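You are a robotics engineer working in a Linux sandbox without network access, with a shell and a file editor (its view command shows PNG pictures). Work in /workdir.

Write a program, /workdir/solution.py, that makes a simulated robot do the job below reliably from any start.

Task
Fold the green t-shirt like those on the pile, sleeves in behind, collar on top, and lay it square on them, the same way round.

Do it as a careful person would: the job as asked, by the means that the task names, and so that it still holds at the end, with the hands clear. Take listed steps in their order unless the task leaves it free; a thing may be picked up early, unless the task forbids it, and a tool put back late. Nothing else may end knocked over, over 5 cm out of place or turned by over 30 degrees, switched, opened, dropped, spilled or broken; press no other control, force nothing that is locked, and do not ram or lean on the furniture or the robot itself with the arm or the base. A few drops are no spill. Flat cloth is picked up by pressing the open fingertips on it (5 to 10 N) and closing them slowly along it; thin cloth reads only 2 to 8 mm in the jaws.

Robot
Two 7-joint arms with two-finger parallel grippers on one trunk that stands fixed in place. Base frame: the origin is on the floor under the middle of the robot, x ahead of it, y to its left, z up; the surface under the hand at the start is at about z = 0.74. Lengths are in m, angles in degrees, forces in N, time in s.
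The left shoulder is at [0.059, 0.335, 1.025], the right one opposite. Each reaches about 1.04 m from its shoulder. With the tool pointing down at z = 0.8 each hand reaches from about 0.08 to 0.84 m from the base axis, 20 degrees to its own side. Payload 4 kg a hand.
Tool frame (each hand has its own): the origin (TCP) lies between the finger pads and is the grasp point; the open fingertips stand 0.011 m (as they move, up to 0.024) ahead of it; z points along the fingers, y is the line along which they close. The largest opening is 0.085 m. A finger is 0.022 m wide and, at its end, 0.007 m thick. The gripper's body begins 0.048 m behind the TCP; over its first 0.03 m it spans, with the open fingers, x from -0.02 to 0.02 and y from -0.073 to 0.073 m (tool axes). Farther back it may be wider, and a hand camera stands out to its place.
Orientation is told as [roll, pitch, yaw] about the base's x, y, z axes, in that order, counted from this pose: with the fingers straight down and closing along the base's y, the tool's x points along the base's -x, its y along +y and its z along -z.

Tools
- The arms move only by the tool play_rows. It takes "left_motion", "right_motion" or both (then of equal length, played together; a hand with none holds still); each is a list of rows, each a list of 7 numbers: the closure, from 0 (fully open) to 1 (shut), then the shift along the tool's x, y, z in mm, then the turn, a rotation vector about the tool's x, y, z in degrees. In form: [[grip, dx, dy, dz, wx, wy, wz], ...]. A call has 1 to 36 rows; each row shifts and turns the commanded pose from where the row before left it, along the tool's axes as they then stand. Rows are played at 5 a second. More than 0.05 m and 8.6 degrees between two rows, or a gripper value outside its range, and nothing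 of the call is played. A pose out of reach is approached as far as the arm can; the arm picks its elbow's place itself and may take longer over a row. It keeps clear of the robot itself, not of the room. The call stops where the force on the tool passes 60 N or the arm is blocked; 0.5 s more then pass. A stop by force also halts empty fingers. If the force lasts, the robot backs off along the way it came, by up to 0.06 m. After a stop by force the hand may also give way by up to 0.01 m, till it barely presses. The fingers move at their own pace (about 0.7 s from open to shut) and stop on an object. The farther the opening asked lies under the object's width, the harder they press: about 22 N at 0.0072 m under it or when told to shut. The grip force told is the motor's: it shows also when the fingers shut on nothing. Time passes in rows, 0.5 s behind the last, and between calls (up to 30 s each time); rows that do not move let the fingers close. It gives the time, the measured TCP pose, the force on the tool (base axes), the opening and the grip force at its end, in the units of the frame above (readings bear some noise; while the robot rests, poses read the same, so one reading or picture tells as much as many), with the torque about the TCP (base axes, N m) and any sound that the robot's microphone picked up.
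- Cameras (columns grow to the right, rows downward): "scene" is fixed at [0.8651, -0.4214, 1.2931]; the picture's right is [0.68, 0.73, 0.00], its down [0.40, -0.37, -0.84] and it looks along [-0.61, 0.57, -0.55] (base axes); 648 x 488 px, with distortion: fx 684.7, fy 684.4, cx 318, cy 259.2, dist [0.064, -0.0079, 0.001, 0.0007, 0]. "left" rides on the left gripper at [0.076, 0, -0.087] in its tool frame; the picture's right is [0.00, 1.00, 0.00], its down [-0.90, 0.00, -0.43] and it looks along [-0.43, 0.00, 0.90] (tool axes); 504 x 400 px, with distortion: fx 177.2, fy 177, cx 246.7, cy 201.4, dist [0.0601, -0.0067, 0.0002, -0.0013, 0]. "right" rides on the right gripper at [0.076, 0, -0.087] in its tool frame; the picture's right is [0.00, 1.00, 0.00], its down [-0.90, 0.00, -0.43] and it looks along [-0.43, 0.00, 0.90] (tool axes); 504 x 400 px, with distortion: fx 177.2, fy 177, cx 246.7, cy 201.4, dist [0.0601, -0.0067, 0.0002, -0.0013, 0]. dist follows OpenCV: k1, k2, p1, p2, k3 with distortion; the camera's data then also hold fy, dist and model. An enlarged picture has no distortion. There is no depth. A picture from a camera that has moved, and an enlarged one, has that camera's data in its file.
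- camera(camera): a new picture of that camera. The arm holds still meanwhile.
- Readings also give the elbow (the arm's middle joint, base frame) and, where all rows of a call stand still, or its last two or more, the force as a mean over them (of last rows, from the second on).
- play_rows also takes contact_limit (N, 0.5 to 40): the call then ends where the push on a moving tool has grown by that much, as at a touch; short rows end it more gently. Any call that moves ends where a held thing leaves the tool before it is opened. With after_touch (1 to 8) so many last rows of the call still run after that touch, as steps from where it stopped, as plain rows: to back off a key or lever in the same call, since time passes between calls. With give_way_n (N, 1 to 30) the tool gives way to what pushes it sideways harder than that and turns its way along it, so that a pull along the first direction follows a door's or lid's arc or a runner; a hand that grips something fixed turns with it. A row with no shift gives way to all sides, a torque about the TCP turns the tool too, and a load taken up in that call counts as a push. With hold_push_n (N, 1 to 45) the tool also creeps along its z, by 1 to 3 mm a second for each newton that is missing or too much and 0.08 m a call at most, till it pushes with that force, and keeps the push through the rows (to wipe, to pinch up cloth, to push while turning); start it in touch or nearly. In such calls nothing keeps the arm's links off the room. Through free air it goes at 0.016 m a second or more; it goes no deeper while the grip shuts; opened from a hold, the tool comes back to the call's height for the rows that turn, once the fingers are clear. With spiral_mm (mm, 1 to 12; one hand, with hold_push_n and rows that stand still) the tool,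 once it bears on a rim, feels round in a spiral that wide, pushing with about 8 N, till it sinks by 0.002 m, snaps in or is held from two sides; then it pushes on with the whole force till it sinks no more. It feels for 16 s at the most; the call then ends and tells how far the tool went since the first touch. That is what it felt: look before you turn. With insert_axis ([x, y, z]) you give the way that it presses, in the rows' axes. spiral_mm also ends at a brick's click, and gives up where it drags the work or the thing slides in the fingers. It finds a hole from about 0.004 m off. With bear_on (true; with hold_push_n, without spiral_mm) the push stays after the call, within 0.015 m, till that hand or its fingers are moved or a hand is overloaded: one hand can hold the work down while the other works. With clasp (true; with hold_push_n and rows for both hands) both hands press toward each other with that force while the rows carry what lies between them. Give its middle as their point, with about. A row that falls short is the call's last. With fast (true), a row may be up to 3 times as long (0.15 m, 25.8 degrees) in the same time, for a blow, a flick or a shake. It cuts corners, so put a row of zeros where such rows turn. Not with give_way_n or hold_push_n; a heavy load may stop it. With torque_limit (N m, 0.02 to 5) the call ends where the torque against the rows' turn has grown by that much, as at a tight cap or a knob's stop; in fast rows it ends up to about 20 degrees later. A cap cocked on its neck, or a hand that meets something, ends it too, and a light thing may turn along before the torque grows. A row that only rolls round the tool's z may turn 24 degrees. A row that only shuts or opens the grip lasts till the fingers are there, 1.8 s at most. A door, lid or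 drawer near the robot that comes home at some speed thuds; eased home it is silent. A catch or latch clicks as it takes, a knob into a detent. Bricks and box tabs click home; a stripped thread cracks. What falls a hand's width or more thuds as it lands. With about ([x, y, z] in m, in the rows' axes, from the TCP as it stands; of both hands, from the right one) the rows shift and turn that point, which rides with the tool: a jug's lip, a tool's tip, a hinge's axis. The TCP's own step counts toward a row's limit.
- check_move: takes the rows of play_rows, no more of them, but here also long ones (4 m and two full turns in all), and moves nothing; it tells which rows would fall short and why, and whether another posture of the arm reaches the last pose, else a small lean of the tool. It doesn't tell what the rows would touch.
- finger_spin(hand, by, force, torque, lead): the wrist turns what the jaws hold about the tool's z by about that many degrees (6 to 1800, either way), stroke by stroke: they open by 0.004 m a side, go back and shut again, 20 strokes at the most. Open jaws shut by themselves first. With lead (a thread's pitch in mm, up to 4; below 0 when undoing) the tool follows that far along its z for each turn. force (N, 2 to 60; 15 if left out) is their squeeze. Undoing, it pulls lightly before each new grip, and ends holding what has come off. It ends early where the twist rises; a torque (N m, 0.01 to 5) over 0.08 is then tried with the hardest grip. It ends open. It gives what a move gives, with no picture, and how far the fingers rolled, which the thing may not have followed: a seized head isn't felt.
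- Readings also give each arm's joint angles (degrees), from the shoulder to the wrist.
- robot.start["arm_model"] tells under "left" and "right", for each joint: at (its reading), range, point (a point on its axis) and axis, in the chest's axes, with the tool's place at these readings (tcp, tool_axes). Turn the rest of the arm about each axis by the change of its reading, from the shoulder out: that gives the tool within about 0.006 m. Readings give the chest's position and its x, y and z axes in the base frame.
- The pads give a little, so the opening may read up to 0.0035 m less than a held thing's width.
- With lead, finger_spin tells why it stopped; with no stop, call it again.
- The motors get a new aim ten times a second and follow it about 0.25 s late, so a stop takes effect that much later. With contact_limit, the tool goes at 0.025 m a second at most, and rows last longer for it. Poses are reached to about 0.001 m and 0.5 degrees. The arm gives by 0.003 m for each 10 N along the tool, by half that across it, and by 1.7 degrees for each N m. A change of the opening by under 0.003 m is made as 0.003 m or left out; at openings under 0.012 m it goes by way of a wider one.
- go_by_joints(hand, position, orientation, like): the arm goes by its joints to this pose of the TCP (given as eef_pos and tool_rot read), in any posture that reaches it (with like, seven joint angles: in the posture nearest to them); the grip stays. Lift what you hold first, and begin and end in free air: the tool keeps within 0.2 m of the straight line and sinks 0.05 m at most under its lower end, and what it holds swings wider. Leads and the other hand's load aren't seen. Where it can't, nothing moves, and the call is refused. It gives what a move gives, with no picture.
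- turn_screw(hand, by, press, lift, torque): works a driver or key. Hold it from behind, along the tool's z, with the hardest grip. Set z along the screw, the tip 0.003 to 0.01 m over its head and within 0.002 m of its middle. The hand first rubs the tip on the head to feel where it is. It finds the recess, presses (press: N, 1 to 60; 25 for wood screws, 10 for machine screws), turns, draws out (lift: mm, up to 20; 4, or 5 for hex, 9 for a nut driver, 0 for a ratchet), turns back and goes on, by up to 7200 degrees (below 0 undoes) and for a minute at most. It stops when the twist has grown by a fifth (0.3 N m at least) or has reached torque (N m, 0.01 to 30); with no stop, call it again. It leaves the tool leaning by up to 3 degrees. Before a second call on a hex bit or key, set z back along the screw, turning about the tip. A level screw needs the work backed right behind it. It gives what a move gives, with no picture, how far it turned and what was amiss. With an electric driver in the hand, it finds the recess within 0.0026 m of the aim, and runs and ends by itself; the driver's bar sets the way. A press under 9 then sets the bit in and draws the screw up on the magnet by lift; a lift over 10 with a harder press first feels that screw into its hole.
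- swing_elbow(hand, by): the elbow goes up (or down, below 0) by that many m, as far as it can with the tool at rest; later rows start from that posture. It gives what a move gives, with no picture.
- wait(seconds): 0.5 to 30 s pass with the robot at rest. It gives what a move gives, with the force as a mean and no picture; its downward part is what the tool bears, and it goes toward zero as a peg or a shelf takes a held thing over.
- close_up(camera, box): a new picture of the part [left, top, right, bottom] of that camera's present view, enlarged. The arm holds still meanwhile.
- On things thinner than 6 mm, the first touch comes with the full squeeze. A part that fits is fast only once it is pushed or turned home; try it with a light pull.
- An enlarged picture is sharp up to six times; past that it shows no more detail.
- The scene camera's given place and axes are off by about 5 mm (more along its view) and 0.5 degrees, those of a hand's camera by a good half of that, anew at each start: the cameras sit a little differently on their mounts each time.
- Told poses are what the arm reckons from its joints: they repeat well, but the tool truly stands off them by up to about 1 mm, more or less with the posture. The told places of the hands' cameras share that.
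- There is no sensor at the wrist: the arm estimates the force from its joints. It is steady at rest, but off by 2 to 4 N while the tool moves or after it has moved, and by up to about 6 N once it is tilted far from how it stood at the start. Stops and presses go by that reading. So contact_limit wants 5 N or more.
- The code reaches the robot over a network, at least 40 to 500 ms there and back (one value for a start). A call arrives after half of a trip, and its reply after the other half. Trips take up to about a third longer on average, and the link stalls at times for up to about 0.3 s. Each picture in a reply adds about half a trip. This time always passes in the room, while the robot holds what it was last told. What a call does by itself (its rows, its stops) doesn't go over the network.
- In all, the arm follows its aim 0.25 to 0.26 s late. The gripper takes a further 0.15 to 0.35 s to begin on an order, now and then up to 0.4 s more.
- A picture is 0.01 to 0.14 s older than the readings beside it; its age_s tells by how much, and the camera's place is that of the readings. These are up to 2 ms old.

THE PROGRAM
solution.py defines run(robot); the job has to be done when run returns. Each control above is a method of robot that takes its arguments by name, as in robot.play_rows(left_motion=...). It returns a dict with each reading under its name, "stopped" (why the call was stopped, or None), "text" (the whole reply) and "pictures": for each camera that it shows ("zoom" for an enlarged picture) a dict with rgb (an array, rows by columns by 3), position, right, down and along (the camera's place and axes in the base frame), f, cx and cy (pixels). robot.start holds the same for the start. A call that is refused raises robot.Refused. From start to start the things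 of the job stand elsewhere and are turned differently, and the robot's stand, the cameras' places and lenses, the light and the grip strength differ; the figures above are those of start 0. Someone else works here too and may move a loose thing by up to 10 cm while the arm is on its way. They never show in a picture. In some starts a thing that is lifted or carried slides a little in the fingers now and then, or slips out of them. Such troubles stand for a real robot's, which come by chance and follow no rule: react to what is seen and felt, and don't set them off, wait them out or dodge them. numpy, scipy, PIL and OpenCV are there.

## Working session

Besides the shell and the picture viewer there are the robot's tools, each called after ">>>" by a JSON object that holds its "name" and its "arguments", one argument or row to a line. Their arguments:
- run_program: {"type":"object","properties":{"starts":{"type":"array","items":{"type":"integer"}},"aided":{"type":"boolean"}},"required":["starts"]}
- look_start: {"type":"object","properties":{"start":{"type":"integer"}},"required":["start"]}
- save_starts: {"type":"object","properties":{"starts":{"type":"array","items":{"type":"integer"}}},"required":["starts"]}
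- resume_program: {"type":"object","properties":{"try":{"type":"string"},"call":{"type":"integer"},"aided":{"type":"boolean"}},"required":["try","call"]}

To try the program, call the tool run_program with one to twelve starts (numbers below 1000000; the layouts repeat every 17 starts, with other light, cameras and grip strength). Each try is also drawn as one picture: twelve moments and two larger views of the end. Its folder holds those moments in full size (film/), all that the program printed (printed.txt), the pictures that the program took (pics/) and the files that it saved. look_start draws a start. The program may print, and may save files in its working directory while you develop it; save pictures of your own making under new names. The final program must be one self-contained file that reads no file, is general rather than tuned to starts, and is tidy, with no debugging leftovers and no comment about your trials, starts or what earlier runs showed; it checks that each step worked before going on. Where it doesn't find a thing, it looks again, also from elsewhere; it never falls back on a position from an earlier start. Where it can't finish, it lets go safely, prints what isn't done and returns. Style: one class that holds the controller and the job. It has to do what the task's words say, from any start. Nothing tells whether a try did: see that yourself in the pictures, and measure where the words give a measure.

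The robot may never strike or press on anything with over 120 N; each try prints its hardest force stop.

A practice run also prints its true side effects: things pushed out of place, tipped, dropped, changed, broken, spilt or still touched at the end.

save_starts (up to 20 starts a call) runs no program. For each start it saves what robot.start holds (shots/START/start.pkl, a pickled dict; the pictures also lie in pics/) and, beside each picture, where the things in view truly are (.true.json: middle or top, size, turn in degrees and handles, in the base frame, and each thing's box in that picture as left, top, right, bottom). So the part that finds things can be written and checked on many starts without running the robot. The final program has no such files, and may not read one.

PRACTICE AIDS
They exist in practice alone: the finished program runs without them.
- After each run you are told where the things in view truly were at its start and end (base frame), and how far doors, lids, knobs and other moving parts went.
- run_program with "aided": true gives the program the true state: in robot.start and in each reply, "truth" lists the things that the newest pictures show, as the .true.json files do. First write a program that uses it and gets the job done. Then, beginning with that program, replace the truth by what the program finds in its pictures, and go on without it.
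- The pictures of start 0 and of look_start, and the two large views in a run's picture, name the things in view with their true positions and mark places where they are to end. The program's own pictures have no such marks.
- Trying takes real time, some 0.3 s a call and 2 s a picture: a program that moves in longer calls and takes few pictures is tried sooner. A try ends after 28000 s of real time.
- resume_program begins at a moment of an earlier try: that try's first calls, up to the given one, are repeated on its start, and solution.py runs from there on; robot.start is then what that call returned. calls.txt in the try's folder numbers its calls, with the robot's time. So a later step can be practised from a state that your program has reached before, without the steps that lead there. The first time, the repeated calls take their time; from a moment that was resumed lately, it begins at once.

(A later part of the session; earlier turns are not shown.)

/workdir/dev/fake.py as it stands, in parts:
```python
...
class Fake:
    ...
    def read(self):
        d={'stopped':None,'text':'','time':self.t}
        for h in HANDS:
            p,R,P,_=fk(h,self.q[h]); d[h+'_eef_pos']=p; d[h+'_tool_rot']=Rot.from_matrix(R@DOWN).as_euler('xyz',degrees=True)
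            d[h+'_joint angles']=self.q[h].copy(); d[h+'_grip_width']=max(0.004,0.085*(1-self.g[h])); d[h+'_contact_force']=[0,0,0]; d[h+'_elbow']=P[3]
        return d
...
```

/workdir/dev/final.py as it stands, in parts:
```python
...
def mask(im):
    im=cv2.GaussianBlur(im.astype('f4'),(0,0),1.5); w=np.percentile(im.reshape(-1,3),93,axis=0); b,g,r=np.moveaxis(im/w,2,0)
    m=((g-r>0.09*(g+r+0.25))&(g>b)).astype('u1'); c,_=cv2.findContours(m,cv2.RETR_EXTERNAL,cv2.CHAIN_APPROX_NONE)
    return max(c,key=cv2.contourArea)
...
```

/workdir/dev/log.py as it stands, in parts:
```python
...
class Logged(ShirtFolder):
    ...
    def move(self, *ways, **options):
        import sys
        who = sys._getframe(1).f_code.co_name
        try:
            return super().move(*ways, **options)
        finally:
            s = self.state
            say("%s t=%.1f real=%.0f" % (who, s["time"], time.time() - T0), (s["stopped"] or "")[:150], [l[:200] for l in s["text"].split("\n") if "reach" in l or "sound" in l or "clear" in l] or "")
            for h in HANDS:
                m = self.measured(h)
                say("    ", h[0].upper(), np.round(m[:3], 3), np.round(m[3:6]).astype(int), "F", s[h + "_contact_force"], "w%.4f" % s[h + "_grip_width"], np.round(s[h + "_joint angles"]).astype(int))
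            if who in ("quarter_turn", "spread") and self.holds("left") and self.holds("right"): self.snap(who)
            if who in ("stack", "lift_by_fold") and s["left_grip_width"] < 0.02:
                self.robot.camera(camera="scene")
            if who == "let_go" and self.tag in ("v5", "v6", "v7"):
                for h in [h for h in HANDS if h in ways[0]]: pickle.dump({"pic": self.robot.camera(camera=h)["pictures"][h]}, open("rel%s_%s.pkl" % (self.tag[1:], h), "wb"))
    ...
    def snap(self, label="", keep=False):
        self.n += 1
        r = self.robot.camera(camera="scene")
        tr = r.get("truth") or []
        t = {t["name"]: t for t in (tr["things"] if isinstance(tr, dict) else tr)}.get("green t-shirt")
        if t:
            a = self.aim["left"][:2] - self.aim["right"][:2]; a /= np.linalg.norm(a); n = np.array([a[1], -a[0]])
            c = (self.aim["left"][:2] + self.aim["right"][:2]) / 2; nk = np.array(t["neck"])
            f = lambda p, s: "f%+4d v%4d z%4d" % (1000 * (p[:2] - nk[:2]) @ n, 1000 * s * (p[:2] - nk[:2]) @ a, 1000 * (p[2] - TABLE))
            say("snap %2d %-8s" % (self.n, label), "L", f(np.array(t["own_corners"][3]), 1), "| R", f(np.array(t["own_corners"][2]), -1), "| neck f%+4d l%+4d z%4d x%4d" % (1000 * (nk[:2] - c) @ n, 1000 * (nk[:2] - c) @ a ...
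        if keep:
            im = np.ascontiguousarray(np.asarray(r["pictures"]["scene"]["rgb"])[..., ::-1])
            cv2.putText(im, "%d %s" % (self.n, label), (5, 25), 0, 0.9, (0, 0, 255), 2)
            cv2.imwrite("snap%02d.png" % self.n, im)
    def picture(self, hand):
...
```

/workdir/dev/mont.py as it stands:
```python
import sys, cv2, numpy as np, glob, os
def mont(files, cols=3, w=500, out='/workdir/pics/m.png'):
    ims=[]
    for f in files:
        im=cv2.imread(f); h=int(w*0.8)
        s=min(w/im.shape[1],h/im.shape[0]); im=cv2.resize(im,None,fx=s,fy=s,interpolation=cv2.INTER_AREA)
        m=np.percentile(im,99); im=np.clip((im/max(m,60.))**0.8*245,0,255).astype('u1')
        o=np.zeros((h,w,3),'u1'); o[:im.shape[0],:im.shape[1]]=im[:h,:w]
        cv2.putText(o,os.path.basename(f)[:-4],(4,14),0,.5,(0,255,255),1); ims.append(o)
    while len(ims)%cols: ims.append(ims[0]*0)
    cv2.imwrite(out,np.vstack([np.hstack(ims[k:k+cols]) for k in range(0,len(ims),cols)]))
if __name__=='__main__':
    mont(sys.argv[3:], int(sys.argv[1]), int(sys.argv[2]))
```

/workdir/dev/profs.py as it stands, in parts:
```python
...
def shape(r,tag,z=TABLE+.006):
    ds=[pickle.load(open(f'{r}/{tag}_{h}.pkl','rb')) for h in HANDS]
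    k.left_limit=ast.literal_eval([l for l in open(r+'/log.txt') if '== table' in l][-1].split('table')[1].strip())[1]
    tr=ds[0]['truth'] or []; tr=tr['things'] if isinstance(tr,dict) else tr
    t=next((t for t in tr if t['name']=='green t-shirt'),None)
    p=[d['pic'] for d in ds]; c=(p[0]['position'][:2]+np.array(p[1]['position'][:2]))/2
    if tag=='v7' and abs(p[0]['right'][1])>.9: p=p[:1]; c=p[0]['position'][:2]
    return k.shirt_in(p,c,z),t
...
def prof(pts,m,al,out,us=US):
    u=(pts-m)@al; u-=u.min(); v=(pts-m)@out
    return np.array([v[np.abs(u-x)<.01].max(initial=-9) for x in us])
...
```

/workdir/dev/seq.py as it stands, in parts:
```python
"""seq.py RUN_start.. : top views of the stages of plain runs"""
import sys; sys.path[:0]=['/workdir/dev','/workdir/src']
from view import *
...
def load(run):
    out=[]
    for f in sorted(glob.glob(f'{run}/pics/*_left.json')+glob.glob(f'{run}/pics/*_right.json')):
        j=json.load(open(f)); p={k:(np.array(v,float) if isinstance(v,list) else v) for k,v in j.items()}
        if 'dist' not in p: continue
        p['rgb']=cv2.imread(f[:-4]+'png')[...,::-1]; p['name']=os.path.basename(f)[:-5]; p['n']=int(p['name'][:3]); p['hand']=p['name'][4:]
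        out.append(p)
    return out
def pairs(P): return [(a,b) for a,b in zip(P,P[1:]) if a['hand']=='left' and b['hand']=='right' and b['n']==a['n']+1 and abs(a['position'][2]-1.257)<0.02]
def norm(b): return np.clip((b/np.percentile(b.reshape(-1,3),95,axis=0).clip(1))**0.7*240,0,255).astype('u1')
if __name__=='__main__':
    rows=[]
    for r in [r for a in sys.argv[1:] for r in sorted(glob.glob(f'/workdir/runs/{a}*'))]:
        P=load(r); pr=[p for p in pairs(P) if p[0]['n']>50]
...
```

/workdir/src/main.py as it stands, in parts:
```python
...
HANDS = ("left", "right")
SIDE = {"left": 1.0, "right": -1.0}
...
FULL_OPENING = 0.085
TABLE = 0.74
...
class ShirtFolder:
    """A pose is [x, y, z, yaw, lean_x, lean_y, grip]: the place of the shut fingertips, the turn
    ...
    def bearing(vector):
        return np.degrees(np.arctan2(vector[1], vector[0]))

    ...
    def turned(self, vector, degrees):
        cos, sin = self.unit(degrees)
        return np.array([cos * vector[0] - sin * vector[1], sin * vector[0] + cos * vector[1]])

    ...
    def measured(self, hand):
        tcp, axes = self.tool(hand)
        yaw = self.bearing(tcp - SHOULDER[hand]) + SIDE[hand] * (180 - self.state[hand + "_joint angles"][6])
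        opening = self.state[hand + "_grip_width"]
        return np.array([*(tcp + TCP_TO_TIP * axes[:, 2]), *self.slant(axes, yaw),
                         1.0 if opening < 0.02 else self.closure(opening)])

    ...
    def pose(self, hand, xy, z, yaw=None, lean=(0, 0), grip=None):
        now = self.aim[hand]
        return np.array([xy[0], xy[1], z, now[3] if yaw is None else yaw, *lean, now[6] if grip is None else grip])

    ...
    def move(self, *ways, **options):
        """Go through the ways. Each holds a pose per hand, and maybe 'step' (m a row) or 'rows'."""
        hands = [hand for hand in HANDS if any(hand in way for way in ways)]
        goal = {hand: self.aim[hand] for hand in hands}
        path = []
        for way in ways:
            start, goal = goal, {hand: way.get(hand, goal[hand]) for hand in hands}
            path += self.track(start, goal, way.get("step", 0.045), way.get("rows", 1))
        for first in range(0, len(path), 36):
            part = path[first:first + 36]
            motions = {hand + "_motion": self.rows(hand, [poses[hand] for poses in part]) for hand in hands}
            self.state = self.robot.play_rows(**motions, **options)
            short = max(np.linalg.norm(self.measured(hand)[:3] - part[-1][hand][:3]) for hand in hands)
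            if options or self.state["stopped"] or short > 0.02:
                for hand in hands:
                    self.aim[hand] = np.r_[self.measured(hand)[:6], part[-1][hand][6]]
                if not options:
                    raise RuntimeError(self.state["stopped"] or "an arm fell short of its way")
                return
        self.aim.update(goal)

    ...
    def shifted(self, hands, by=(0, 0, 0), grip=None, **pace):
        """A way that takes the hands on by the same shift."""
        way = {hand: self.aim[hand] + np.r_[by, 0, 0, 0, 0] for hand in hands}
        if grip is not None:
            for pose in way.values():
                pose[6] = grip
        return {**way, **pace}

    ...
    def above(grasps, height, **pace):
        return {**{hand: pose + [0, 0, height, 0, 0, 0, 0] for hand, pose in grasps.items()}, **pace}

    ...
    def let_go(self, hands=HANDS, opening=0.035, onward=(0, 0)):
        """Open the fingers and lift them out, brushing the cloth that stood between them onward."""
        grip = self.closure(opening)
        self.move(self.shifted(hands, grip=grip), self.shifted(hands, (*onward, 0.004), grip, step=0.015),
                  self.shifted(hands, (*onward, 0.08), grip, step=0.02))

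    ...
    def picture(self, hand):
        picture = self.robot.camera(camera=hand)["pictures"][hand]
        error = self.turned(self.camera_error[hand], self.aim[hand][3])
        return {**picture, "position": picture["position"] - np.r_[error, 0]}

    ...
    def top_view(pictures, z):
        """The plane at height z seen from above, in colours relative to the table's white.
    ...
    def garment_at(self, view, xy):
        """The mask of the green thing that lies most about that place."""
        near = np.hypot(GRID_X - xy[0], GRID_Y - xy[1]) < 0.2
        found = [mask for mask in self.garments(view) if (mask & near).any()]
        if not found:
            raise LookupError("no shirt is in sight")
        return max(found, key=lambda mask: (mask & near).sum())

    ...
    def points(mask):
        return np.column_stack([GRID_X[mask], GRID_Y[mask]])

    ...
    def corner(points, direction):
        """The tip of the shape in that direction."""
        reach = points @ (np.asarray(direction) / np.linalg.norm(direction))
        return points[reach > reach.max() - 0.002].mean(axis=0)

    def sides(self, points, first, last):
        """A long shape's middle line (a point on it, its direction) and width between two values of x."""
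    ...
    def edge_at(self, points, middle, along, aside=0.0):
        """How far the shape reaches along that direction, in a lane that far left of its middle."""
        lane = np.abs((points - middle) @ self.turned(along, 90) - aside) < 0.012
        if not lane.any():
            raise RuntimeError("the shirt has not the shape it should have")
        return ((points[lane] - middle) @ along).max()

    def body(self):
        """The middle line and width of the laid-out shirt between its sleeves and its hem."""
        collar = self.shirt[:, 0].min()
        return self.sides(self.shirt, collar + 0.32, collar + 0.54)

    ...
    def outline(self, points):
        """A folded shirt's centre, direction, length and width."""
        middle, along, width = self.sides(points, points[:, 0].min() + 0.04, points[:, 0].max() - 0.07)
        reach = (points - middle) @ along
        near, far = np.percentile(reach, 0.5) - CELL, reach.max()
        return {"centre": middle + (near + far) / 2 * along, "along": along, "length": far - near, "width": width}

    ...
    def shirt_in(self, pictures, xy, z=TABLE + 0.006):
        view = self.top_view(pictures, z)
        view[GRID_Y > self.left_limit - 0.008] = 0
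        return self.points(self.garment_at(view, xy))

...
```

```bash
cd /workdir; cat > dev/reg.py <<'E'
"""reg.py RUN..: angles through the stages, from the plain pictures"""
import sys; sys.path[:0]=['/workdir/dev','/workdir/src']
from seq import *
from main import *
k=ShirtFolder.__new__(ShirtFolder); k.left_limit=1
def lin(p,m,al,lanes):
    e=[k.edge_at(p,m,al,a) for a in lanes]; s,o=np.polyfit(lanes,e,1); return -np.degrees(np.arctan(s)),o
def one(r):
    P=load(r); prs=[p for p in pairs(P)]
    def area(pr):
        c=(pr[0]['position'][:2]+pr[1]['position'][:2])/2; return c
    last=P[-1]; over=[p for p in P if p['hand']=='left' and p['n']>prs[-1][1]['n'] and abs(p['position'][2]-1.257)<.02]
    if len(over)<5: return
    bare=over[-3]; pc0=bare['position'][:2]+(-0.031,0)
    pm=k.points(k.garment_at(k.top_view([bare],.774),pc0)); pile=k.outline(pm); pc,pa=pile['centre'],pile['along']
    k.left_limit=pm[:,1].min()
    c=area(prs[-1]); same=[p for p in prs if np.linalg.norm(area(p)-c)<.003 and p[0]['n']>45]
    sp=k.shirt=k.shirt_in(list(same[-3]),c); m,al,w=k.body(); side0=k.bearing(al)
    hem=side0+lin(sp,m,al,np.linspace(-.18,.18,13))[0]
    sho=side0+np.mean([np.degrees(np.arctan((k.edge_at(sp,m,-al,-a)-k.edge_at(sp,m,-al,a))/(2*a))) for a in (.11,.13,.15,.17)])
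    st=k.shirt_in(list(same[-1]),c); m1,al1,w1=k.sides(st,st[:,0].min()+.08,st[:,0].max()-.06)
    p=k.shirt_in([over[0]],c-(.1,0),TABLE+.015); o=k.outline(p); m2,al2=o['centre'],o['along']; fold=k.bearing(al2)+lin(p,m2,al2,np.linspace(-.1,.1,11))[0]
    ac=k.turned(al2,90); u=(p-m2)@al2; v=(p-m2)@ac
    tips=[k.corner(p[(v*s>0.03)&(v*s<.11)],-al2) for s in (1,-1)]; tm=(np.mean(tips,0)-m2)@ac
    view=k.top_view([last],.805); mask=k.garment_at(view,pc)
    inside=cv2.erode(mask.astype(np.uint8),np.ones((15,15),np.uint8))>0
    light=k.points(inside&(view[...,0]>0.2+np.median(view[mask,0])))
    q=np.column_stack([(light-pc)@pa,(light-pc)@k.turned(pa,90)]); u0=q[:,0].max()
    bowl=q[q[:,0]>u0-.05]; text=q[q[:,0]<u0-.092]
    tang=-np.degrees(np.arctan(np.polyfit(text[:,1],text[:,0],1)[0])); tc=(text[:,1].max()+text[:,1].min())/2
    f=k.points(k.garment_at(k.top_view([last],.792),pc)); nang=lin(f,pc,-pa,np.linspace(-.1,.1,11))[0]
    fu=(f-pc)@pa; fv=(f-pc)@k.turned(pa,90); sh=(fu>.05)&(fu<.13)
    return [side0,hem,sho,k.bearing(al1),k.bearing(al2),fold,tm*1000,tang,nang,bowl[:,1].mean()*1000,tc*1000,(fv[sh].max()+fv[sh].min())*500,pc[0]*10,pc[1]*10]
N='side hem sho strip pk fold neck text near bowl txt shmid px py'.split()
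if __name__=='__main__':
    A=[]; print(' '*8,*['%5s'%n for n in N])
    for r in [r for a in sys.argv[1:] for r in sorted(glob.glob(f'/workdir/runs/{a}*'))]:
        try: row=one(r)
        except Exception as e: print(r,repr(e)); continue
        if row: A.append(row); print('%-8s'%r.split('/')[-1].replace('start',''),*['%5.1f'%x for x in row])
    A=np.array(A); print('mean    ',*['%5.1f'%x for x in A.mean(0)]); print('sd      ',*['%5.1f'%x for x in A.std(0)]); np.save('/tmp/reg.npy',A)
E
python3 dev/reg.py 049 052 053
```

```text
          side   hem   sho strip    pk  fold  neck  text  near  bowl   txt shmid    px    py
049_154   -1.2   0.2   0.0  -0.6  -0.4  -1.2  -6.2  -1.6   1.2 -11.6  -8.7  -2.7   4.2   3.8
049_155   -2.3   0.2  -3.8  -3.2  -2.5  -3.6 -11.3  -2.0   3.1  -5.7  -0.5  -3.9   4.1   3.3
049_156   -3.2  -0.7  -3.1  -3.0  -2.9  -3.0  -3.1   1.3   6.3  -0.2  -1.2   6.2   4.7   4.3
049_158    1.8   5.5   5.4   1.7  -2.7  -0.1 -10.7   1.4   0.6  -0.3  -3.6   0.5   4.2   3.8
049_159   -0.5   1.8  -0.5  -0.4  -0.8  -1.0   2.2  -2.8  -2.8   1.5   4.8  -6.3   4.2   4.3
049_160   -3.7   0.2  -5.5  -3.4  -1.7   0.1   1.3   0.4  -0.1  -9.4  -8.1  -5.5   5.3   3.3
049_163   -1.7   0.5  -2.4  -0.7   0.6  -0.3   2.4  -0.1   3.6  -8.7  -9.3   2.1   4.2   5.3
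049_165   -1.4  -0.6  -4.2  -0.4   0.3  -0.6  -2.7  -0.5  -1.1 -14.5  -8.2  -6.4   5.2   5.3
049_166   -1.9   2.3  -0.1  -1.0  -3.3  -2.8  -2.6  -1.7   0.6   0.6   3.1  -0.3   4.2   4.8
049_167   -2.6   1.2  -0.9  -3.3  -1.6  -3.7   2.6  -3.0  -0.7 -13.1 -10.5  -8.5   4.3   5.3
049_168   -2.9  -0.1  -0.8  -2.9  -6.2  -4.3  11.1  -1.2   1.3  -2.0  -0.6   1.8   4.2   3.3
049_169   -3.5   2.0  -2.2  -2.9  -4.1  -3.8   1.7  -2.4  -0.2  -4.9  -2.4 -11.3   4.1   5.3
052_170   -0.8   4.1   1.6  -1.7  -3.2  -1.7  -5.8  -4.8  -1.6 -13.4  -3.8  -6.1   5.3   4.2
/workdir/runs/052_start172 IndexError('list index out of range')
052_173   -2.7   1.1  -3.2  -2.7  -3.5  -3.5  -4.0  -1.7   1.5  -0.5   2.5  -3.4   4.7   4.3
052_174   -0.0  -3.2  -1.8   0.5  -2.5  -2.0  -2.8   0.2  -0.4   0.1  -2.0   1.5   4.6   4.9
052_177   -0.7  -0.9  -1.8  -2.0  -3.8  -3.5  17.1   2.5  -1.1  10.7  12.7   0.2   5.2   3.3
052_178    2.2   4.9   2.8   2.6   3.0   1.6   8.4  -0.9  -0.1  -4.4  -3.9  -5.6   4.1   4.8
052_179   -4.1  -0.4  -4.4  -4.3  -3.4  -5.2   0.2  -2.1  -1.2  -6.7  -3.1  -2.9   4.7   3.3
052_181   -1.6   0.5  -1.4  -0.7  -0.2  -1.2   5.4  -0.4   1.6  -7.4  -9.8  -2.6   5.3   4.3
052_182    0.4  -0.1  -0.4   1.4   0.2   0.5  -1.4  -0.2   1.5  -5.7  -4.0  -6.3   5.2   5.3
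052_184    0.4   1.6   2.7  -0.2  -4.1  -2.6  -0.3   1.9  -0.7   8.7   3.2   1.7   4.3   5.3
052_185   -1.9   2.4  -0.0  -1.4  -0.4  -1.4  -1.6  -2.1   1.0 -12.8  -8.9  -1.7   4.3   3.3
052_186   -1.7   2.2  -1.8  -1.2  -2.4  -2.3  -1.3  -1.9   1.3  -6.9  -4.5  -2.9   4.2   5.4
053_187    4.9   5.8   5.5   4.9   3.5   4.2  14.5  -3.9   1.2 -10.9  -6.4  -3.7   5.3   4.3
053_188    0.2   3.3   0.3  -0.1  -1.2  -0.2  -6.8   1.7   4.6   0.2  -3.2   3.4   4.2   3.7
053_189   -0.1   3.3   0.6   0.5   0.4  -0.6   5.4  -1.0  -0.3  -7.9  -6.6  -9.0   4.1   3.3
053_190   -1.8   2.8   0.1  -1.8  -0.9  -2.2   2.1  -0.3   2.0  -6.2  -5.9  -2.2   4.7   4.2
053_191   -1.8   3.6  -2.7  -2.5  -1.8  -3.0   0.1  -6.6  -1.9 -18.0  -5.4  -7.5   4.5   4.8
053_192   -1.5   1.9  -0.1  -1.8  -1.6  -2.5  -3.0  -1.3   3.6  -8.7  -7.6   0.3   4.2   3.8
053_194   -3.1   0.3  -4.6  -3.3  -4.3  -4.1  -7.0  -3.4  -1.2 -12.2  -5.0  -4.6   5.3   3.3
053_195   -2.7   0.2  -2.8  -2.5  -2.4  -2.4  -4.8  -0.8   2.6  -7.4  -4.3  -3.5   4.2   4.8
053_196    0.4  -2.3   0.1  -0.2  -3.6  -1.2 -13.1  -1.0   1.8   5.2   3.5   7.6   4.7   3.4
053_197   -2.4  -0.4  -2.8  -2.8  -0.2  -1.1   5.1   0.3   2.1  -1.1  -0.2   0.7   4.2   5.3
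053_198   -0.1   1.6  -0.5  -0.7  -2.4  -2.3   0.2  -2.0   2.3  -7.2  -5.8  -3.3   5.2   4.3
mean      -1.2   1.3  -1.0  -1.2  -1.8  -1.8  -0.3  -1.2   0.9  -5.3  -3.3  -2.5   4.6   4.3
sd         1.8   2.0   2.5   1.9   2.0   1.8   6.6   1.9   1.9   6.5   4.9   4.2   0.5   0.8
```

```bash
cd /workdir; python3 - <<'E'
import numpy as np
A=np.load('/tmp/reg.npy'); N='side hem sho strip pk fold neck text near bowl txt shmid px py'.split(); d=dict(zip(N,A.T))
def fit(y,xs):
    X=np.column_stack([eval(x,d) for x in xs]+[np.ones(len(A))]); Y=eval(y,d)
    c=np.linalg.lstsq(X,Y,rcond=None)[0]; H=X@np.linalg.pinv(X); r=(Y-X@c)/(1-np.diag(H))
    print(y,'~',xs,c.round(2),'sd %.2f -> loo %.2f'%(Y.std(),r.std()))
for y in ('text','bowl','shmid','near'):
    fit(y,['fold-hem']); fit(y,['fold-pk']); fit(y,['fold-side']); fit(y,['fold-sho']); fit(y,['hem-side']); fit(y,['hem-side','fold-pk']); fit(y,['hem-side','fold-pk','pk-side','neck']); fit(y,['fold-hem','fold-pk']); print()
E
```

```text
text ~ ['fold-hem'] [ 0.37 -0.03] sd 1.89 -> loo 1.83
text ~ ['fold-pk'] [ 0.42 -1.18] sd 1.89 -> loo 1.93
text ~ ['fold-side'] [ 0.07 -1.15] sd 1.89 -> loo 2.03
text ~ ['fold-sho'] [ 0.04 -1.15] sd 1.89 -> loo 2.02
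text ~ ['hem-side'] [-0.39 -0.2 ] sd 1.89 -> loo 1.85
text ~ ['hem-side', 'fold-pk'] [-0.35  0.29 -0.29] sd 1.89 -> loo 1.91
text ~ ['hem-side', 'fold-pk', 'pk-side', 'neck'] [-0.37  0.6   0.25  0.02 -0.08] sd 1.89 -> loo 2.07
text ~ ['fold-hem', 'fold-pk'] [ 0.35  0.35 -0.1 ] sd 1.89 -> loo 1.87

bowl ~ ['fold-hem'] [ 0.51 -3.74] sd 6.46 -> loo 6.79
bowl ~ ['fold-pk'] [ 2.44 -5.27] sd 6.46 -> loo 6.12
bowl ~ ['fold-side'] [-2.14 -6.53] sd 6.46 -> loo 6.34
bowl ~ ['fold-sho'] [-0.91 -6.07] sd 6.46 -> loo 6.51
bowl ~ ['hem-side'] [-1.45 -1.62] sd 6.46 -> loo 6.16
bowl ~ ['hem-side', 'fold-pk'] [-1.16  1.98 -2.31] sd 6.46 -> loo 5.80
bowl ~ ['hem-side', 'fold-pk', 'pk-side', 'neck'] [-0.93  0.45 -1.53  0.15 -3.73] sd 6.46 -> loo 5.79
bowl ~ ['fold-hem', 'fold-pk'] [ 0.34  2.37 -4.23] sd 6.46 -> loo 6.28

shmid ~ ['fold-hem'] [ 0.63 -0.51] sd 4.18 -> loo 4.26
shmid ~ ['fold-pk'] [ 1.37 -2.45] sd 4.18 -> loo 4.09
shmid ~ ['fold-side'] [-0.57 -2.8 ] sd 4.18 -> loo 4.31
shmid ~ ['fold-sho'] [-0.29 -2.72] sd 4.18 -> loo 4.33
shmid ~ ['hem-side'] [-0.94 -0.08] sd 4.18 -> loo 4.00
shmid ~ ['hem-side', 'fold-pk'] [-0.79  1.05 -0.44] sd 4.18 -> loo 3.86
shmid ~ ['hem-side', 'fold-pk', 'pk-side', 'neck'] [-0.79  0.79 -0.13 -0.09 -0.54] sd 4.18 -> loo 4.05
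shmid ~ ['fold-hem', 'fold-pk'] [ 0.54  1.24 -0.77] sd 4.18 -> loo 4.08

near ~ ['fold-hem'] [0.18 1.45] sd 1.94 -> loo 2.01
near ~ ['fold-pk'] [0.01 0.89] sd 1.94 -> loo 2.04
near ~ ['fold-side'] [0.32 1.07] sd 1.94 -> loo 2.06
near ~ ['fold-sho'] [0.1  0.97] sd 1.94 -> loo 2.05
near ~ ['hem-side'] [-0.07  1.07] sd 1.94 -> loo 2.04
near ~ ['hem-side', 'fold-pk'] [-0.07 -0.02  1.08] sd 1.94 -> loo 2.08
near ~ ['hem-side', 'fold-pk', 'pk-side', 'neck'] [-0.14  0.31  0.36 -0.07  1.42] sd 1.94 -> loo 2.16
near ~ ['fold-hem', 'fold-pk'] [ 0.18 -0.03  1.46] sd 1.94 -> loo 2.05
```

```bash
cd /workdir; grep -H Stopped runs/0[1-5]*/printed.txt | cut -c1-130 | tail -30; ls runs | cut -c1-3 | uniq -c | awk '$1>3{printf "%s(%s) ",$2,$1}'; echo; ls -d runs/02[5-9]* runs/03[0-6]* | grep -v "027\|028"; cat dev/profs.py | head -30
```

```text
runs/024_start80/printed.txt:Stopped: the shirt stands out over the pile's edges. Not done: having it square on the pile.
runs/024_start82/printed.txt:Stopped: the shirt stands out over the pile's edges. Not done: having it square on the pile.
runs/039_start132/printed.txt:Stopped: the shirt stands out over the pile's edges. Not done: having it square on the pile.
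runs/053_start193/printed.txt:Stopped: the left hand holds no cloth. Not done: laying it on the pile, having it square on the pile
010(4) 012(8) 013(4) 014(4) 015(4) 018(6) 019(8) 020(12) 022(12) 023(12) 024(12) 027(12) 028(12) 037(12) 039(12) 043(12) 049(12) 052(12) 053(12) 
runs/025_start82
runs/026_start82
runs/029_start98
runs/030_start98
runs/031_start98
runs/032_start98
runs/033_start98
runs/034_start98
runs/035_start35
runs/036_start75
import sys; sys.path[:0]=['/workdir/src','/workdir/dev']
import glob,pickle,os,ast,re
from main import *
k=ShirtFolder.__new__(ShirtFolder)
def shape(r,tag,z=TABLE+.006):
    ds=[pickle.load(open(f'{r}/{tag}_{h}.pkl','rb')) for h in HANDS]
    k.left_limit=ast.literal_eval([l for l in open(r+'/log.txt') if '== table' in l][-1].split('table')[1].strip())[1]
    tr=ds[0]['truth'] or []; tr=tr['things'] if isinstance(tr,dict) else tr
    t=next((t for t in tr if t['name']=='green t-shirt'),None)
    p=[d['pic'] for d in ds]; c=(p[0]['position'][:2]+np.array(p[1]['position'][:2]))/2
    if tag=='v7' and abs(p[0]['right'][1])>.9: p=p[:1]; c=p[0]['position'][:2]
    return k.shirt_in(p,c,z),t
US=(0.05,0.1,0.15,0.2,0.3,0.4,0.5,0.58)
def prof(pts,m,al,out,us=US):
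    u=(pts-m)@al; u-=u.min(); v=(pts-m)@out
    return np.array([v[np.abs(u-x)<.01].max(initial=-9) for x in us])
f=lambda a:' '.join('%+3d'%x for x in np.clip(1000*a,-99,99))
if __name__=='__main__':
  A=[]
  for r in [r for a in sys.argv[1:] for r in sorted(glob.glob(f'/workdir/runs/{a}*'))]:
    if not os.path.exists(r+'/v6_right.pkl'): continue
    k.shirt,t=shape(r,'v4'); m,al,w=k.body(); ac=k.turned(al,90); nk=(np.array(t['neck'][:2])-m)@ac if t else 0
    b,_=shape(r,'v5'); c,t6=shape(r,'v6')
    L5=prof(b,m,al,ac)-.1375; L=prof(c,m,al,ac)-.1375; R=prof(c,m,al,-ac)-.1375; n6=(np.array(t6['neck'][:2])-m)@ac if t6 else 0
    print(r[-11:].replace('start',''),'rot%+2.0f neck%+3d%+3d'%(k.bearing(al),1000*nk,1000*n6),'L',f(L),'R',f(R),'W',f(L+R)[:19]); A.append(np.r_[L5,L,R,L+R])
  A=np.array(A)
  for n,i in (('L5',0),('L',8),('R',16),('W',24)): print(n,'mean',f(A[:,i:i+8].mean(0)),'sd',f(A[:,i:i+8].std(0)))
```

```bash
cd /workdir; cat > /tmp/scan.py <<'E'
import sys; sys.path[:0]=['/workdir/src','/workdir/dev']
from profs import *
n=0
for r in [r for a in '020 022 023 024 027 028 037 039 043 049 052'.split() for r in sorted(glob.glob(f'/workdir/runs/{a}*'))]:
    if not os.path.exists(r+'/v6_right.pkl'): continue
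    try:
        k.shirt,t=shape(r,'v4'); m,al,w=k.body(); ac=k.turned(al,90)
        c,t6=shape(r,'v6')
    except Exception as e: print(r,repr(e)); continue
    n+=1
    L=prof(c,m,al,ac)-.1375; R=prof(c,m,al,-ac)-.1375
    if min(L[1:].min(),R[1:].min())<-0.028 or (L+R)[1:4].min()<-0.025: print(r[-12:],'L',f(L),'R',f(R))
print(n)
E
python3 /tmp/scan.py; for r in 024_start82 028_start98 039_start132; do echo $r; grep -n "let_go\|draw_in\|turn_flap" runs/$r/log.txt | cut -c1-40 | tr '\n' ';' | cut -c1-900; echo; done
```

```text
/workdir/runs/020_start35 IndexError('list index out of range')
/workdir/runs/020_start36 IndexError('list index out of range')
/workdir/runs/020_start39 IndexError('list index out of range')
/workdir/runs/020_start40 IndexError('list index out of range')
/workdir/runs/020_start41 IndexError('list index out of range')
/workdir/runs/020_start42 IndexError('list index out of range')
/workdir/runs/020_start44 IndexError('list index out of range')
/workdir/runs/020_start45 IndexError('list index out of range')
/workdir/runs/020_start46 IndexError('list index out of range')
/workdir/runs/020_start50 IndexError('list index out of range')
/workdir/runs/022_start51 IndexError('list index out of range')
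/workdir/runs/022_start52 IndexError('list index out of range')
/workdir/runs/022_start53 IndexError('list index out of range')
/workdir/runs/022_start54 IndexError('list index out of range')
/workdir/runs/022_start55 IndexError('list index out of range')
/workdir/runs/022_start56 IndexError('list index out of range')
/workdir/runs/022_start57 IndexError('list index out of range')
/workdir/runs/022_start58 IndexError('list index out of range')
/workdir/runs/022_start59 IndexError('list index out of range')
/workdir/runs/022_start60 IndexError('list index out of range')
/workdir/runs/022_start61 IndexError('list index out of range')
/workdir/runs/022_start62 IndexError('list index out of range')
/workdir/runs/023_start64 IndexError('list index out of range')
/workdir/runs/023_start65 IndexError('list index out of range')
/workdir/runs/023_start66 IndexError('list index out of range')
/workdir/runs/023_start67 IndexError('list index out of range')
/workdir/runs/023_start68 IndexError('list index out of range')
/workdir/runs/023_start69 IndexError('list index out of range')
/workdir/runs/023_start70 IndexError('list index out of range')
/workdir/runs/023_start71 IndexError('list index out of range')
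/workdir/runs/023_start75 IndexError('list index out of range')
/workdir/runs/023_start76 IndexError('list index out of range')
/workdir/runs/023_start80 IndexError('list index out of range')
/024_start57 L  -6  +0  -2  -6  -6  -8 -15 -31 R  -5  -4  -6  -7  -5  -2  -2  -4
/024_start71 L -17 -14 -12 -14  +8 +26 +26 +16 R +17 +13  +4  -1  -7 -20 -33 -51
/024_start76 L  +9 +14  +1  +0  -3  -9 -18 -30 R -11  -7  -7  -6  +1  +2  +1  -1
/027_start85 L -12  -9  -9  -9  -8  -4  -5 -12 R -19 -18 -17 -21 -20 -26 -27 -29
/027_start88 L  -1  +3  +6  +6  +4  -1  -6 -22 R -34 -31 -32 -34 -37 -29 -24 -19
/027_start90 L  -5  +2  +3  +3  -4  -9 -17 -29 R -14 -11  -9  -8  -6  -3  -2  -8
/027_start92 L  -9  -5  -6  -8 -12 -14 -21 -35 R  -4  +1  +6  +7  +5  +5  +6  +3
028_start101 L  -8  -4  -3  -6  -6 -10 -16 -25 R +12 +10  -6  -6  -7 -13 -19 -30
028_start104 L  +1  -2  -6  -8 -12 -16 -18 -28 R  -1  -1  -1  +0  -5  -7 -15 -25
028_start105 L  +8  +7  +3  -1  -9 -14 -16 -28 R +11  +6  -1  -2  -2  -5 -10 -19
/028_start94 L  +1  +1  -2  -6 -11 -16 -18 -29 R +14 +10  -8  -5  -4  -7 -16 -22
/028_start95 L  -3  +0  +2  -1  -3  -8 -18 -32 R  -3  -1  -1  -2  -7  -9 -13 -17
/028_start96 L  -9 -11 -14 -17 -19 -19 -26 -31 R  +0  -1  +0  -1  -4  -6 -11 -18
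/028_start97 L  -4  +0  +0  -3  -8 -13 -23 -34 R  -5  -1  +0  +0  +0  -2  -3  -8
/028_start98 L -71 -68 -65 -66 -66 -57 -43 -30 R  +6  +4  +4  +3  +0  -4 -12 -22
/028_start99 L  -4  +2  +3  +1  +0  -3 -11 -29 R  +0  +3  +5  +7  +6  +2  -8 -16
037_start106 L  -2  +0  +0  -2  -7 -11 -14 -18 R -23 -23 -25 -28 -31 -29 -24 -21
037_start110 L  -1  -5  -6  -9 -12 -14 -24 -31 R  +0  +2  +0  +0  +0  -4  -7 -14
037_start111 L  +4  +0  -6 -12 -24 -29 -29 -29 R  +0  +2  +3  +1  +1  -5 -13 -22
039_start119 L  -2  -3  -6 -10 -18 -25 -30 -40 R  -2  -1  +0  +0  +0  -3  -8 -15
039_start125 L -13  -9 -11 -17 -26 -27 -27 -31 R  +6  +3  +3  +3  +2  -3  -6 -12
039_start132 L  +0 +31 +26  +5  +3  +1  -6 -42 R -99 -99 -99 -99 -78 -46 -14 -73
039_start133 L  -4  -5  +0  -7 -14 -21 -29 -34 R +12  -1  -4  -5  -5  -3  -9 -18
043_start138 L  +1  +8  -1 -14 -10 -10 -17 -28 R +12  +7  -2 -12 -10  -9 -15 -24
043_start140 L  +4  +2  +3  +0  -4 -10 -20 -31 R  +1  +0  +0  +2  +2  -1  -8 -13
043_start143 L  +5  +7  +2  -5 -14 -18 -19 -28 R  -6  +0  +0  +0  -2  -6 -13 -24
043_start148 L  -2  -2  -2  -4  -6 -10 -20 -32 R +10  +2  -6  -7  -5  -9 -11 -22
049_start154 L -15 -10  -9  -8  -4  -6 -10 -14 R -22 -15 -12 -15 -20 -22 -24 -24
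049_start156 L -17 -13  -8  -6  -3  -2  -1  -9 R -14 -12  -9  -6  -1  -1  -3  -9
049_start160 L -20 -13 -11  -9  -8  -8 -11 -23 R -17 -12 -13 -14 -15 -16 -19 -25
049_start163 L -11 -10  -9 -11 -12 -11 -10 -10 R  -6  -6  -7  -8  -9 -12 -15 -28
049_start167 L -13  -5  -3  -5  -8 -13 -22 -36 R  -4  -4  -6  -8 -15 -15 -18 -19
049_start168 L  -6  -7 -10 -13 -14 -15 -15 -23 R -16 -12 -11 -12 -10 -10 -17 -27
052_start182 L -10  -8  -9 -11 -10 -11 -12 -16 R  -8  -8  -7  -7  -8 -11 -18 -28
052_start186 L  -6  -9  -6  -7  -8  -9 -15 -29 R -10  -6  -6  -7  -8 -12 -19 -27
96
024_start82
31:let_go t=42.8 real=329  ;63:let_go t=93.5 real=709  ;85:turn_flap t=123.8 real=815  ;88:let_go t=126.0 real=835  ;111:turn_flap t=167.0 real=950  ;114:let_go t=169.1 real=969  ;133:turn_flap t=200.8 real=1139  ;136:let_go t=202.9 real=1168  ;173:let_go t=245.4 real=1536  ;199:let_go t=258.9 real=1552  ;

028_start98
33:let_go t=40.8 real=240  ;71:let_go t=90.2 real=522  ;107:turn_flap t=127.5 real=632  ;110:let_go t=130.2 real=659  ;124:let_go t=143.9 real=776  ;146:turn_flap t=180.7 real=915  ;149:let_go t=182.8 real=936  ;162:draw_in t=194.8 real=1047  ;172:let_go t=198.2 real=1077  ;191:turn_flap t=222.0 real=1188  ;194:let_go t=224.0 real=1215  ;231:let_go t=266.8 real=1485  ;

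039_start132
33:let_go t=42.0 real=389  ;71:let_go t=93.0 real=853  ;93:turn_flap t=121.3 real=1020  ;96:let_go t=123.2 real=1049  ;110:draw_in t=134.9 real=1212  ;121:let_go t=138.2 real=1247  ;143:turn_flap t=172.1 real=1370  ;146:let_go t=174.5 real=1410  ;159:let_go t=186.6 real=1542  ;178:turn_flap t=209.1 real=1733  ;181:let_go t=211.1 real=1771  ;218:let_go t=250.0 real=2209  ;244:let_go t=261.5 real=2225  ;
```

```bash
cd /workdir; for r in 028_start98 039_start132; do echo $r; awk '$2>133 && $2<190' runs/$r/calls.txt | tr '\n' ';' | sed 's/ s / /g; s/play_rows/p/g'; echo; done; sed -n 110,126p runs/028_start98/log.txt | cut -c1-150;  sed -n 146,162p runs/039_start132/log.txt | cut -c1-150
cat > dev/e61.py <<'E'
def run(robot):
    k = Logged(robot); k.state = robot.wait(seconds=0.5); k.aim = {h: k.measured(h) for h in HANDS}; k.left_limit = 1
    near = min(HANDS, key=lambda h: k.aim[h][2]); far = HANDS[near == "left"]; side = SIDE[far]
    look = k.aim[far].copy(); xy = k.aim[near][:2].copy(); out, along = np.array([0, side]), np.array([1.0, 0])
    def save(im, label):
        im = np.ascontiguousarray(np.asarray(im)[..., ::-1]); k.n += 1
        cv2.putText(im, label, (5, 45), 0, 0.9, (0, 0, 255), 2); cv2.imwrite("snap%02d.png" % k.n, im)
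    def edges(label):
        p = ShirtFolder.picture(k, far); s = k.shirt_in([p], xy); save(p["rgb"], label)
        e = [ShirtFolder.edge_at(k, s, xy + d * along, out) for d in (-0.06, -0.02, 0.02, 0.06, 0.2, 0.35)]
        print(label, (1000 * np.array(e)).round()); return e
    def show(label):
        print(label, [(np.round(k.measured(h)[:3], 3).tolist(), k.state[h + "_contact_force"]) for h in (near, far)])
        save(robot.camera(camera=near)["pictures"][near]["rgb"], label)
    e = edges("before")
    press = {far: k.pose(far, xy + (e[1] - 0.04) * out - 0.02 * along, TABLE, 90 * side, -30 * out)}
    k.move(k.above(press, 0.1), k.above(press, 0.018, step=0.025))
    k.move(k.shifted([far], rows=5), hold_push_n=6, bear_on=True); show("pressed")
    k.let_go([near], FULL_OPENING); show("up84")
    k.move(k.shifted([near], (0, 0, 0.06))); show("up144")
    k.move(k.shifted([near], (0, 0, 0.06))); show("up204")
    k.move(k.shifted([far], (0, 0, 0.05), step=0.02), {far: look}); edges("after")
E
(cat src/main.py dev/log.py dev/e61.py) > solution.py
```

```text
028_start98
54 133.5 p;55 137.3 p;56 141.4 go_by_joints;57 141.7 camera;58 143.9 p;59 144.1 camera;60 146.4 p;61 151.0 p;62 155.0 go_by_joints;63 155.2 camera;64 155.6 camera;65 159.4 p;66 165.5 go_by_joints;67 168.7 go_by_joints;68 170.9 p;69 173.0 p;70 175.5 p;71 180.7 p;72 182.8 p;73 183.1 camera;74 185.5 p;75 188.7 p;
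039_start132
51 133.1 camera;52 134.9 p;53 135.8 p;54 136.1 camera;55 138.2 p;56 138.5 camera;57 140.3 p;58 144.7 p;59 148.8 go_by_joints;60 149.0 camera;61 149.4 camera;62 153.1 p;63 159.2 go_by_joints;64 162.4 go_by_joints;65 164.6 p;66 166.1 p;67 168.0 p;68 172.1 p;69 174.5 p;70 174.8 camera;71 177.1 p;72 180.2 p;73 184.2 go_by_joints;74 184.4 camera;75 186.6 p;76 186.8 camera;77 188.7 p;
let_go t=130.2 real=659  
     L [ 0.886 -0.006  0.842] [174  41  -4] F [-1.9, -2.1, -1.3] w0.0355 [ 13  76 -61  40  91  55 -54]
     R [0.399 0.111 0.757] [-235    8    8] F [1.2, -1.6, 2.0] w0.0029 [  35   49  -30   95   43   37 -143]
fold_flap t=133.5 real=690  
     L [0.699 0.199 0.949] [174   0   0] F [-1.4, -1.1, 0.2] w0.0355 [ -2  65 -74  33  63 103 -24]
     R [0.399 0.111 0.757] [-235    8    8] F [0.8, -1.4, 1.8] w0.0029 [  35   49  -30   95   43   37 -143]
survey t=137.3 real=723  
     L [0.564 0.199 1.146] [90  5 -1] F [-1.2, -2.7, -0.2] w0.0000 [-12  41 -79  48  48 109  49]
     R [0.399 0.111 0.758] [-235    8    8] F [0.6, -1.2, 1.9] w0.0029 [  35   49  -30   95   43   37 -143]
  view v5 own [[0.843, -0.008, 0.751], [0.882, -0.228, 0.757], [0.377, -0.286, 0.748], [0.41, 0.087, 0.759]] neck [0.278, 0.063, 0.742] mid [0.58, -0.
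  == edge -2
  == edge -7
  == edge -9
  == edge -11
let_go t=143.9 real=776  
     L [0.566 0.199 1.146] [90  5 -1] F [-1.8, -1.1, -1.2] w0.0000 [10 27 -9 49  5 99 73]
     R [0.397 0.086 0.839] [-235    8    8] F [0.6, -0.1, 0.2] w0.0348 [  29   40  -36   96   36   45 -136]
let_go t=174.5 real=1410  
     L [0.423 0.004 0.758] [227   6  -8] F [-0.4, 0.1, 0.7] w0.0021 [  24   42  -24  109   33   26 -118]
     R [ 0.891 -0.028  0.841] [-182   40   -2] F [-0.2, 1.8, -0.3] w0.0852 [ 13  77 -60  37  92  59 -59]
fold_flap t=177.1 real=1440  
     L [0.423 0.004 0.758] [227   6  -8] F [-0.3, 0.5, 1.0] w0.0021 [  24   42  -24  109   33   26 -118]
     R [ 0.7   -0.198  0.95 ] [-182    0    0] F [0.9, -0.9, 0.6] w0.0852 [ -3  65 -73  34  62 102 -32]
survey t=180.2 real=1475  
     L [0.423 0.004 0.758] [227   6  -8] F [-0.1, -0.2, 0.9] w0.0021 [  24   42  -24  109   33   26 -118]
     R [ 0.566 -0.199  1.146] [-90   5   1] F [1.3, 0.0, -0.4] w0.0000 [-11  41 -77  47  47 110  51]
  == edge -11
  == edge -9
  == edge -7
  == edge -8
let_go t=186.6 real=1542  
     L [0.422 0.002 0.841] [228   7  -9] F [0.5, 0.3, -0.6] w0.0852 [  18   34  -33  105   27   38 -113]
     R [ 0.565 -0.199  1.146] [-90   5   1] F [1.4, -0.9, -0.6] w0.0000 [10 27 -9 49  4 99 73]
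fold_flap t=188.7 real=1568  
```

>>> {"name": "resume_program", "arguments": {
  "try": "053_start193",
  "call": 62
}}

```text
start 193: the program ran to its end; ended at 157 s after 13 calls; force stops 0; side effects: none; picture: runs/055_start193/film.png
truly, at the start (base frame, m): green t-shirt middle [0.402, -0.023, 0.753], its own corners (two of the hem, then the upper outer ends) [[0.601, -0.244, 0.742], [0.594, 0.18, 0.741], [0.272, 0.23, 0.751], [0.296, -0.257, 0.777]], the middle of its top edge [0.265, -0.014, 0.742], 45% lying open; small martini glass middle [0.567, -0.395, 0.796], turned 90.0 degrees; carafe stopper middle [0.56, -0.468, 0.758], turned 90.0 degrees; small holder middle [0.56, -0.496, 0.746], turned -90.0 degrees; atomiser cap middle [0.56, -0.522, 0.764], turned 90.0 degrees; napkin middle [0.379, -0.495, 0.74], its own corners [[0.245, -0.359, 0.741], [0.241, -0.619, 0.742], [0.504, -0.626, 0.741], [0.508, -0.366, 0.741]], 100% lying open; folded green t-shirt middle [0.423, 0.426, 0.769], turned -89.0 degrees; folded green t-shirt middle [0.441, 0.431, 0.749], turned -91.0 degrees
truly, at the end (base frame, m): green t-shirt middle [0.563, -0.099, 0.746], its own corners (two of the hem, then the upper outer ends) [[0.829, -0.057, 0.751], [0.868, -0.28, 0.759], [0.365, -0.316, 0.753], [0.371, -0.121, 0.764]], the middle of its top edge [0.261, -0.041, 0.742], 64% lying open
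before [155. 155. 157. 153. 143. 133.]
pressed [([0.397, -0.069, 0.762], [0.8, 0.1, 1.8]), ([0.377, 0.04, 0.749], [1.0, 1.0, 3.8])]
up84 [([0.397, -0.07, 0.842], [2.0, 1.6, 0.5]), ([0.377, 0.039, 0.749], [-0.5, 0.5, 7.1])]
up144 [([0.397, -0.07, 0.902], [0.8, 0.9, -0.6]), ([0.377, 0.039, 0.749], [-0.7, 0.4, 7.5])]
up204 [([0.397, -0.069, 0.962], [1.8, 1.8, 0.3]), ([0.377, 0.039, 0.749], [-0.5, 0.4, 7.7])]
after [153. 153. 153. 149. 131. 115.]
```

```bash
cd /workdir; python3 dev/mont.py 3 480 runs/055_start193/snap*.png
```

```text
(no output)
```

View /workdir/pics/m.png

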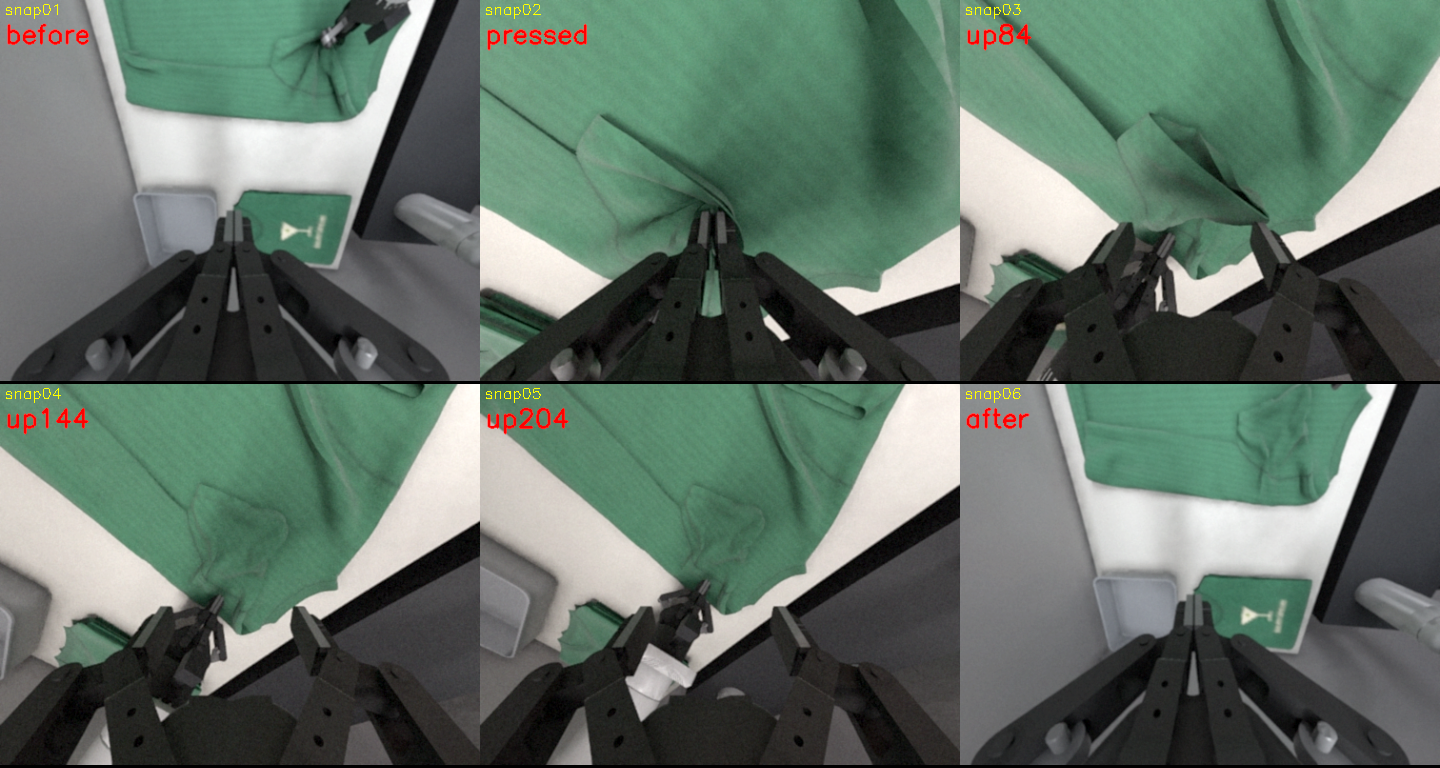

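```bash
cd /workdir; python3 - <<'E'
s=open('dev/e61.py').read()
s=s.replace('''    k.let_go([near], FULL_OPENING); show("up84")
    k.move(k.shifted([near], (0, 0, 0.06))); show("up144")
    k.move(k.shifted([near], (0, 0, 0.06))); show("up204")
''','''    k.move(k.shifted([near], grip=0.0), k.shifted([near], (0, 0, 0.004), 0.0), k.shifted([near], (0, 0, 0.04), 0.0, step=0.02), k.shifted([near], (0.025, 0, 0.085), 0.0, step=0.03)); show("up84")
    k.move(k.shifted([near], (0.03, 0, 0.06))); show("up144")
    k.move(k.shifted([near], (0.03, 0, 0.06))); show("up204")
''')
open('dev/e61.py','w').write(s)
E
(cat src/main.py dev/log.py dev/e61.py) > solution.py
```

```text
(no output)
```

>>> {"name": "resume_program", "arguments": {
  "try": "039_start132",
  "call": 74
}}

```text
start 132: the program ran to its end; ended at 204 s after 13 calls; force stops 0; side effects: none; picture: runs/056_start132/film.png
truly, at the start (base frame, m): green t-shirt middle [0.404, 0.051, 0.753], its own corners (two of the hem, then the upper outer ends) [[0.599, -0.174, 0.742], [0.599, 0.246, 0.741], [0.279, 0.305, 0.752], [0.294, -0.182, 0.776]], the middle of its top edge [0.267, 0.061, 0.743], 45% lying open; small martini glass middle [0.567, -0.345, 0.796], turned 90.0 degrees; folded green t-shirt middle [0.424, 0.476, 0.769], turned -89.0 degrees; folded green t-shirt middle [0.441, 0.481, 0.749], turned -91.0 degrees; carafe stopper middle [0.56, -0.418, 0.758], turned 90.0 degrees; small holder middle [0.56, -0.446, 0.746], turned -90.0 degrees; atomiser cap middle [0.56, -0.472, 0.764], turned 90.0 degrees; napkin middle [0.378, -0.445, 0.74], its own corners [[0.245, -0.309, 0.741], [0.241, -0.569, 0.742], [0.504, -0.576, 0.741], [0.508, -0.316, 0.741]],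 100% lying open
truly, at the end (base frame, m): green t-shirt middle [0.591, 0.014, 0.749], its own corners (two of the hem, then the upper outer ends) [[0.847, -0.004, 0.758], [0.906, -0.018, 0.747], [0.456, -0.032, 0.766], [0.378, 0.059, 0.747]], the middle of its top edge [0.291, 0.024, 0.742], 48% lying open; small martini glass middle [0.567, -0.345, 0.796], turned 90.0 degrees
before [117. 119. 119. 119. 121. 121.]
pressed [([0.423, 0.003, 0.756], [0.0, 0.3, 0.3]), ([0.403, -0.071, 0.75], [-0.7, -1.1, 1.5])]
up84 [([0.449, 0.003, 0.841], [-0.7, 0.3, 0.5]), ([0.404, -0.07, 0.748], [0.3, -2.3, 5.4])]
up144 [([0.478, 0.003, 0.901], [1.0, 0.4, -0.6]), ([0.404, -0.07, 0.748], [0.1, -2.3, 5.5])]
up204 [([0.509, 0.003, 0.962], [0.0, 0.2, -0.8]), ([0.404, -0.07, 0.748], [0.2, -2.2, 5.1])]
after [115. 117. 119. 119. 121. 121.]
```

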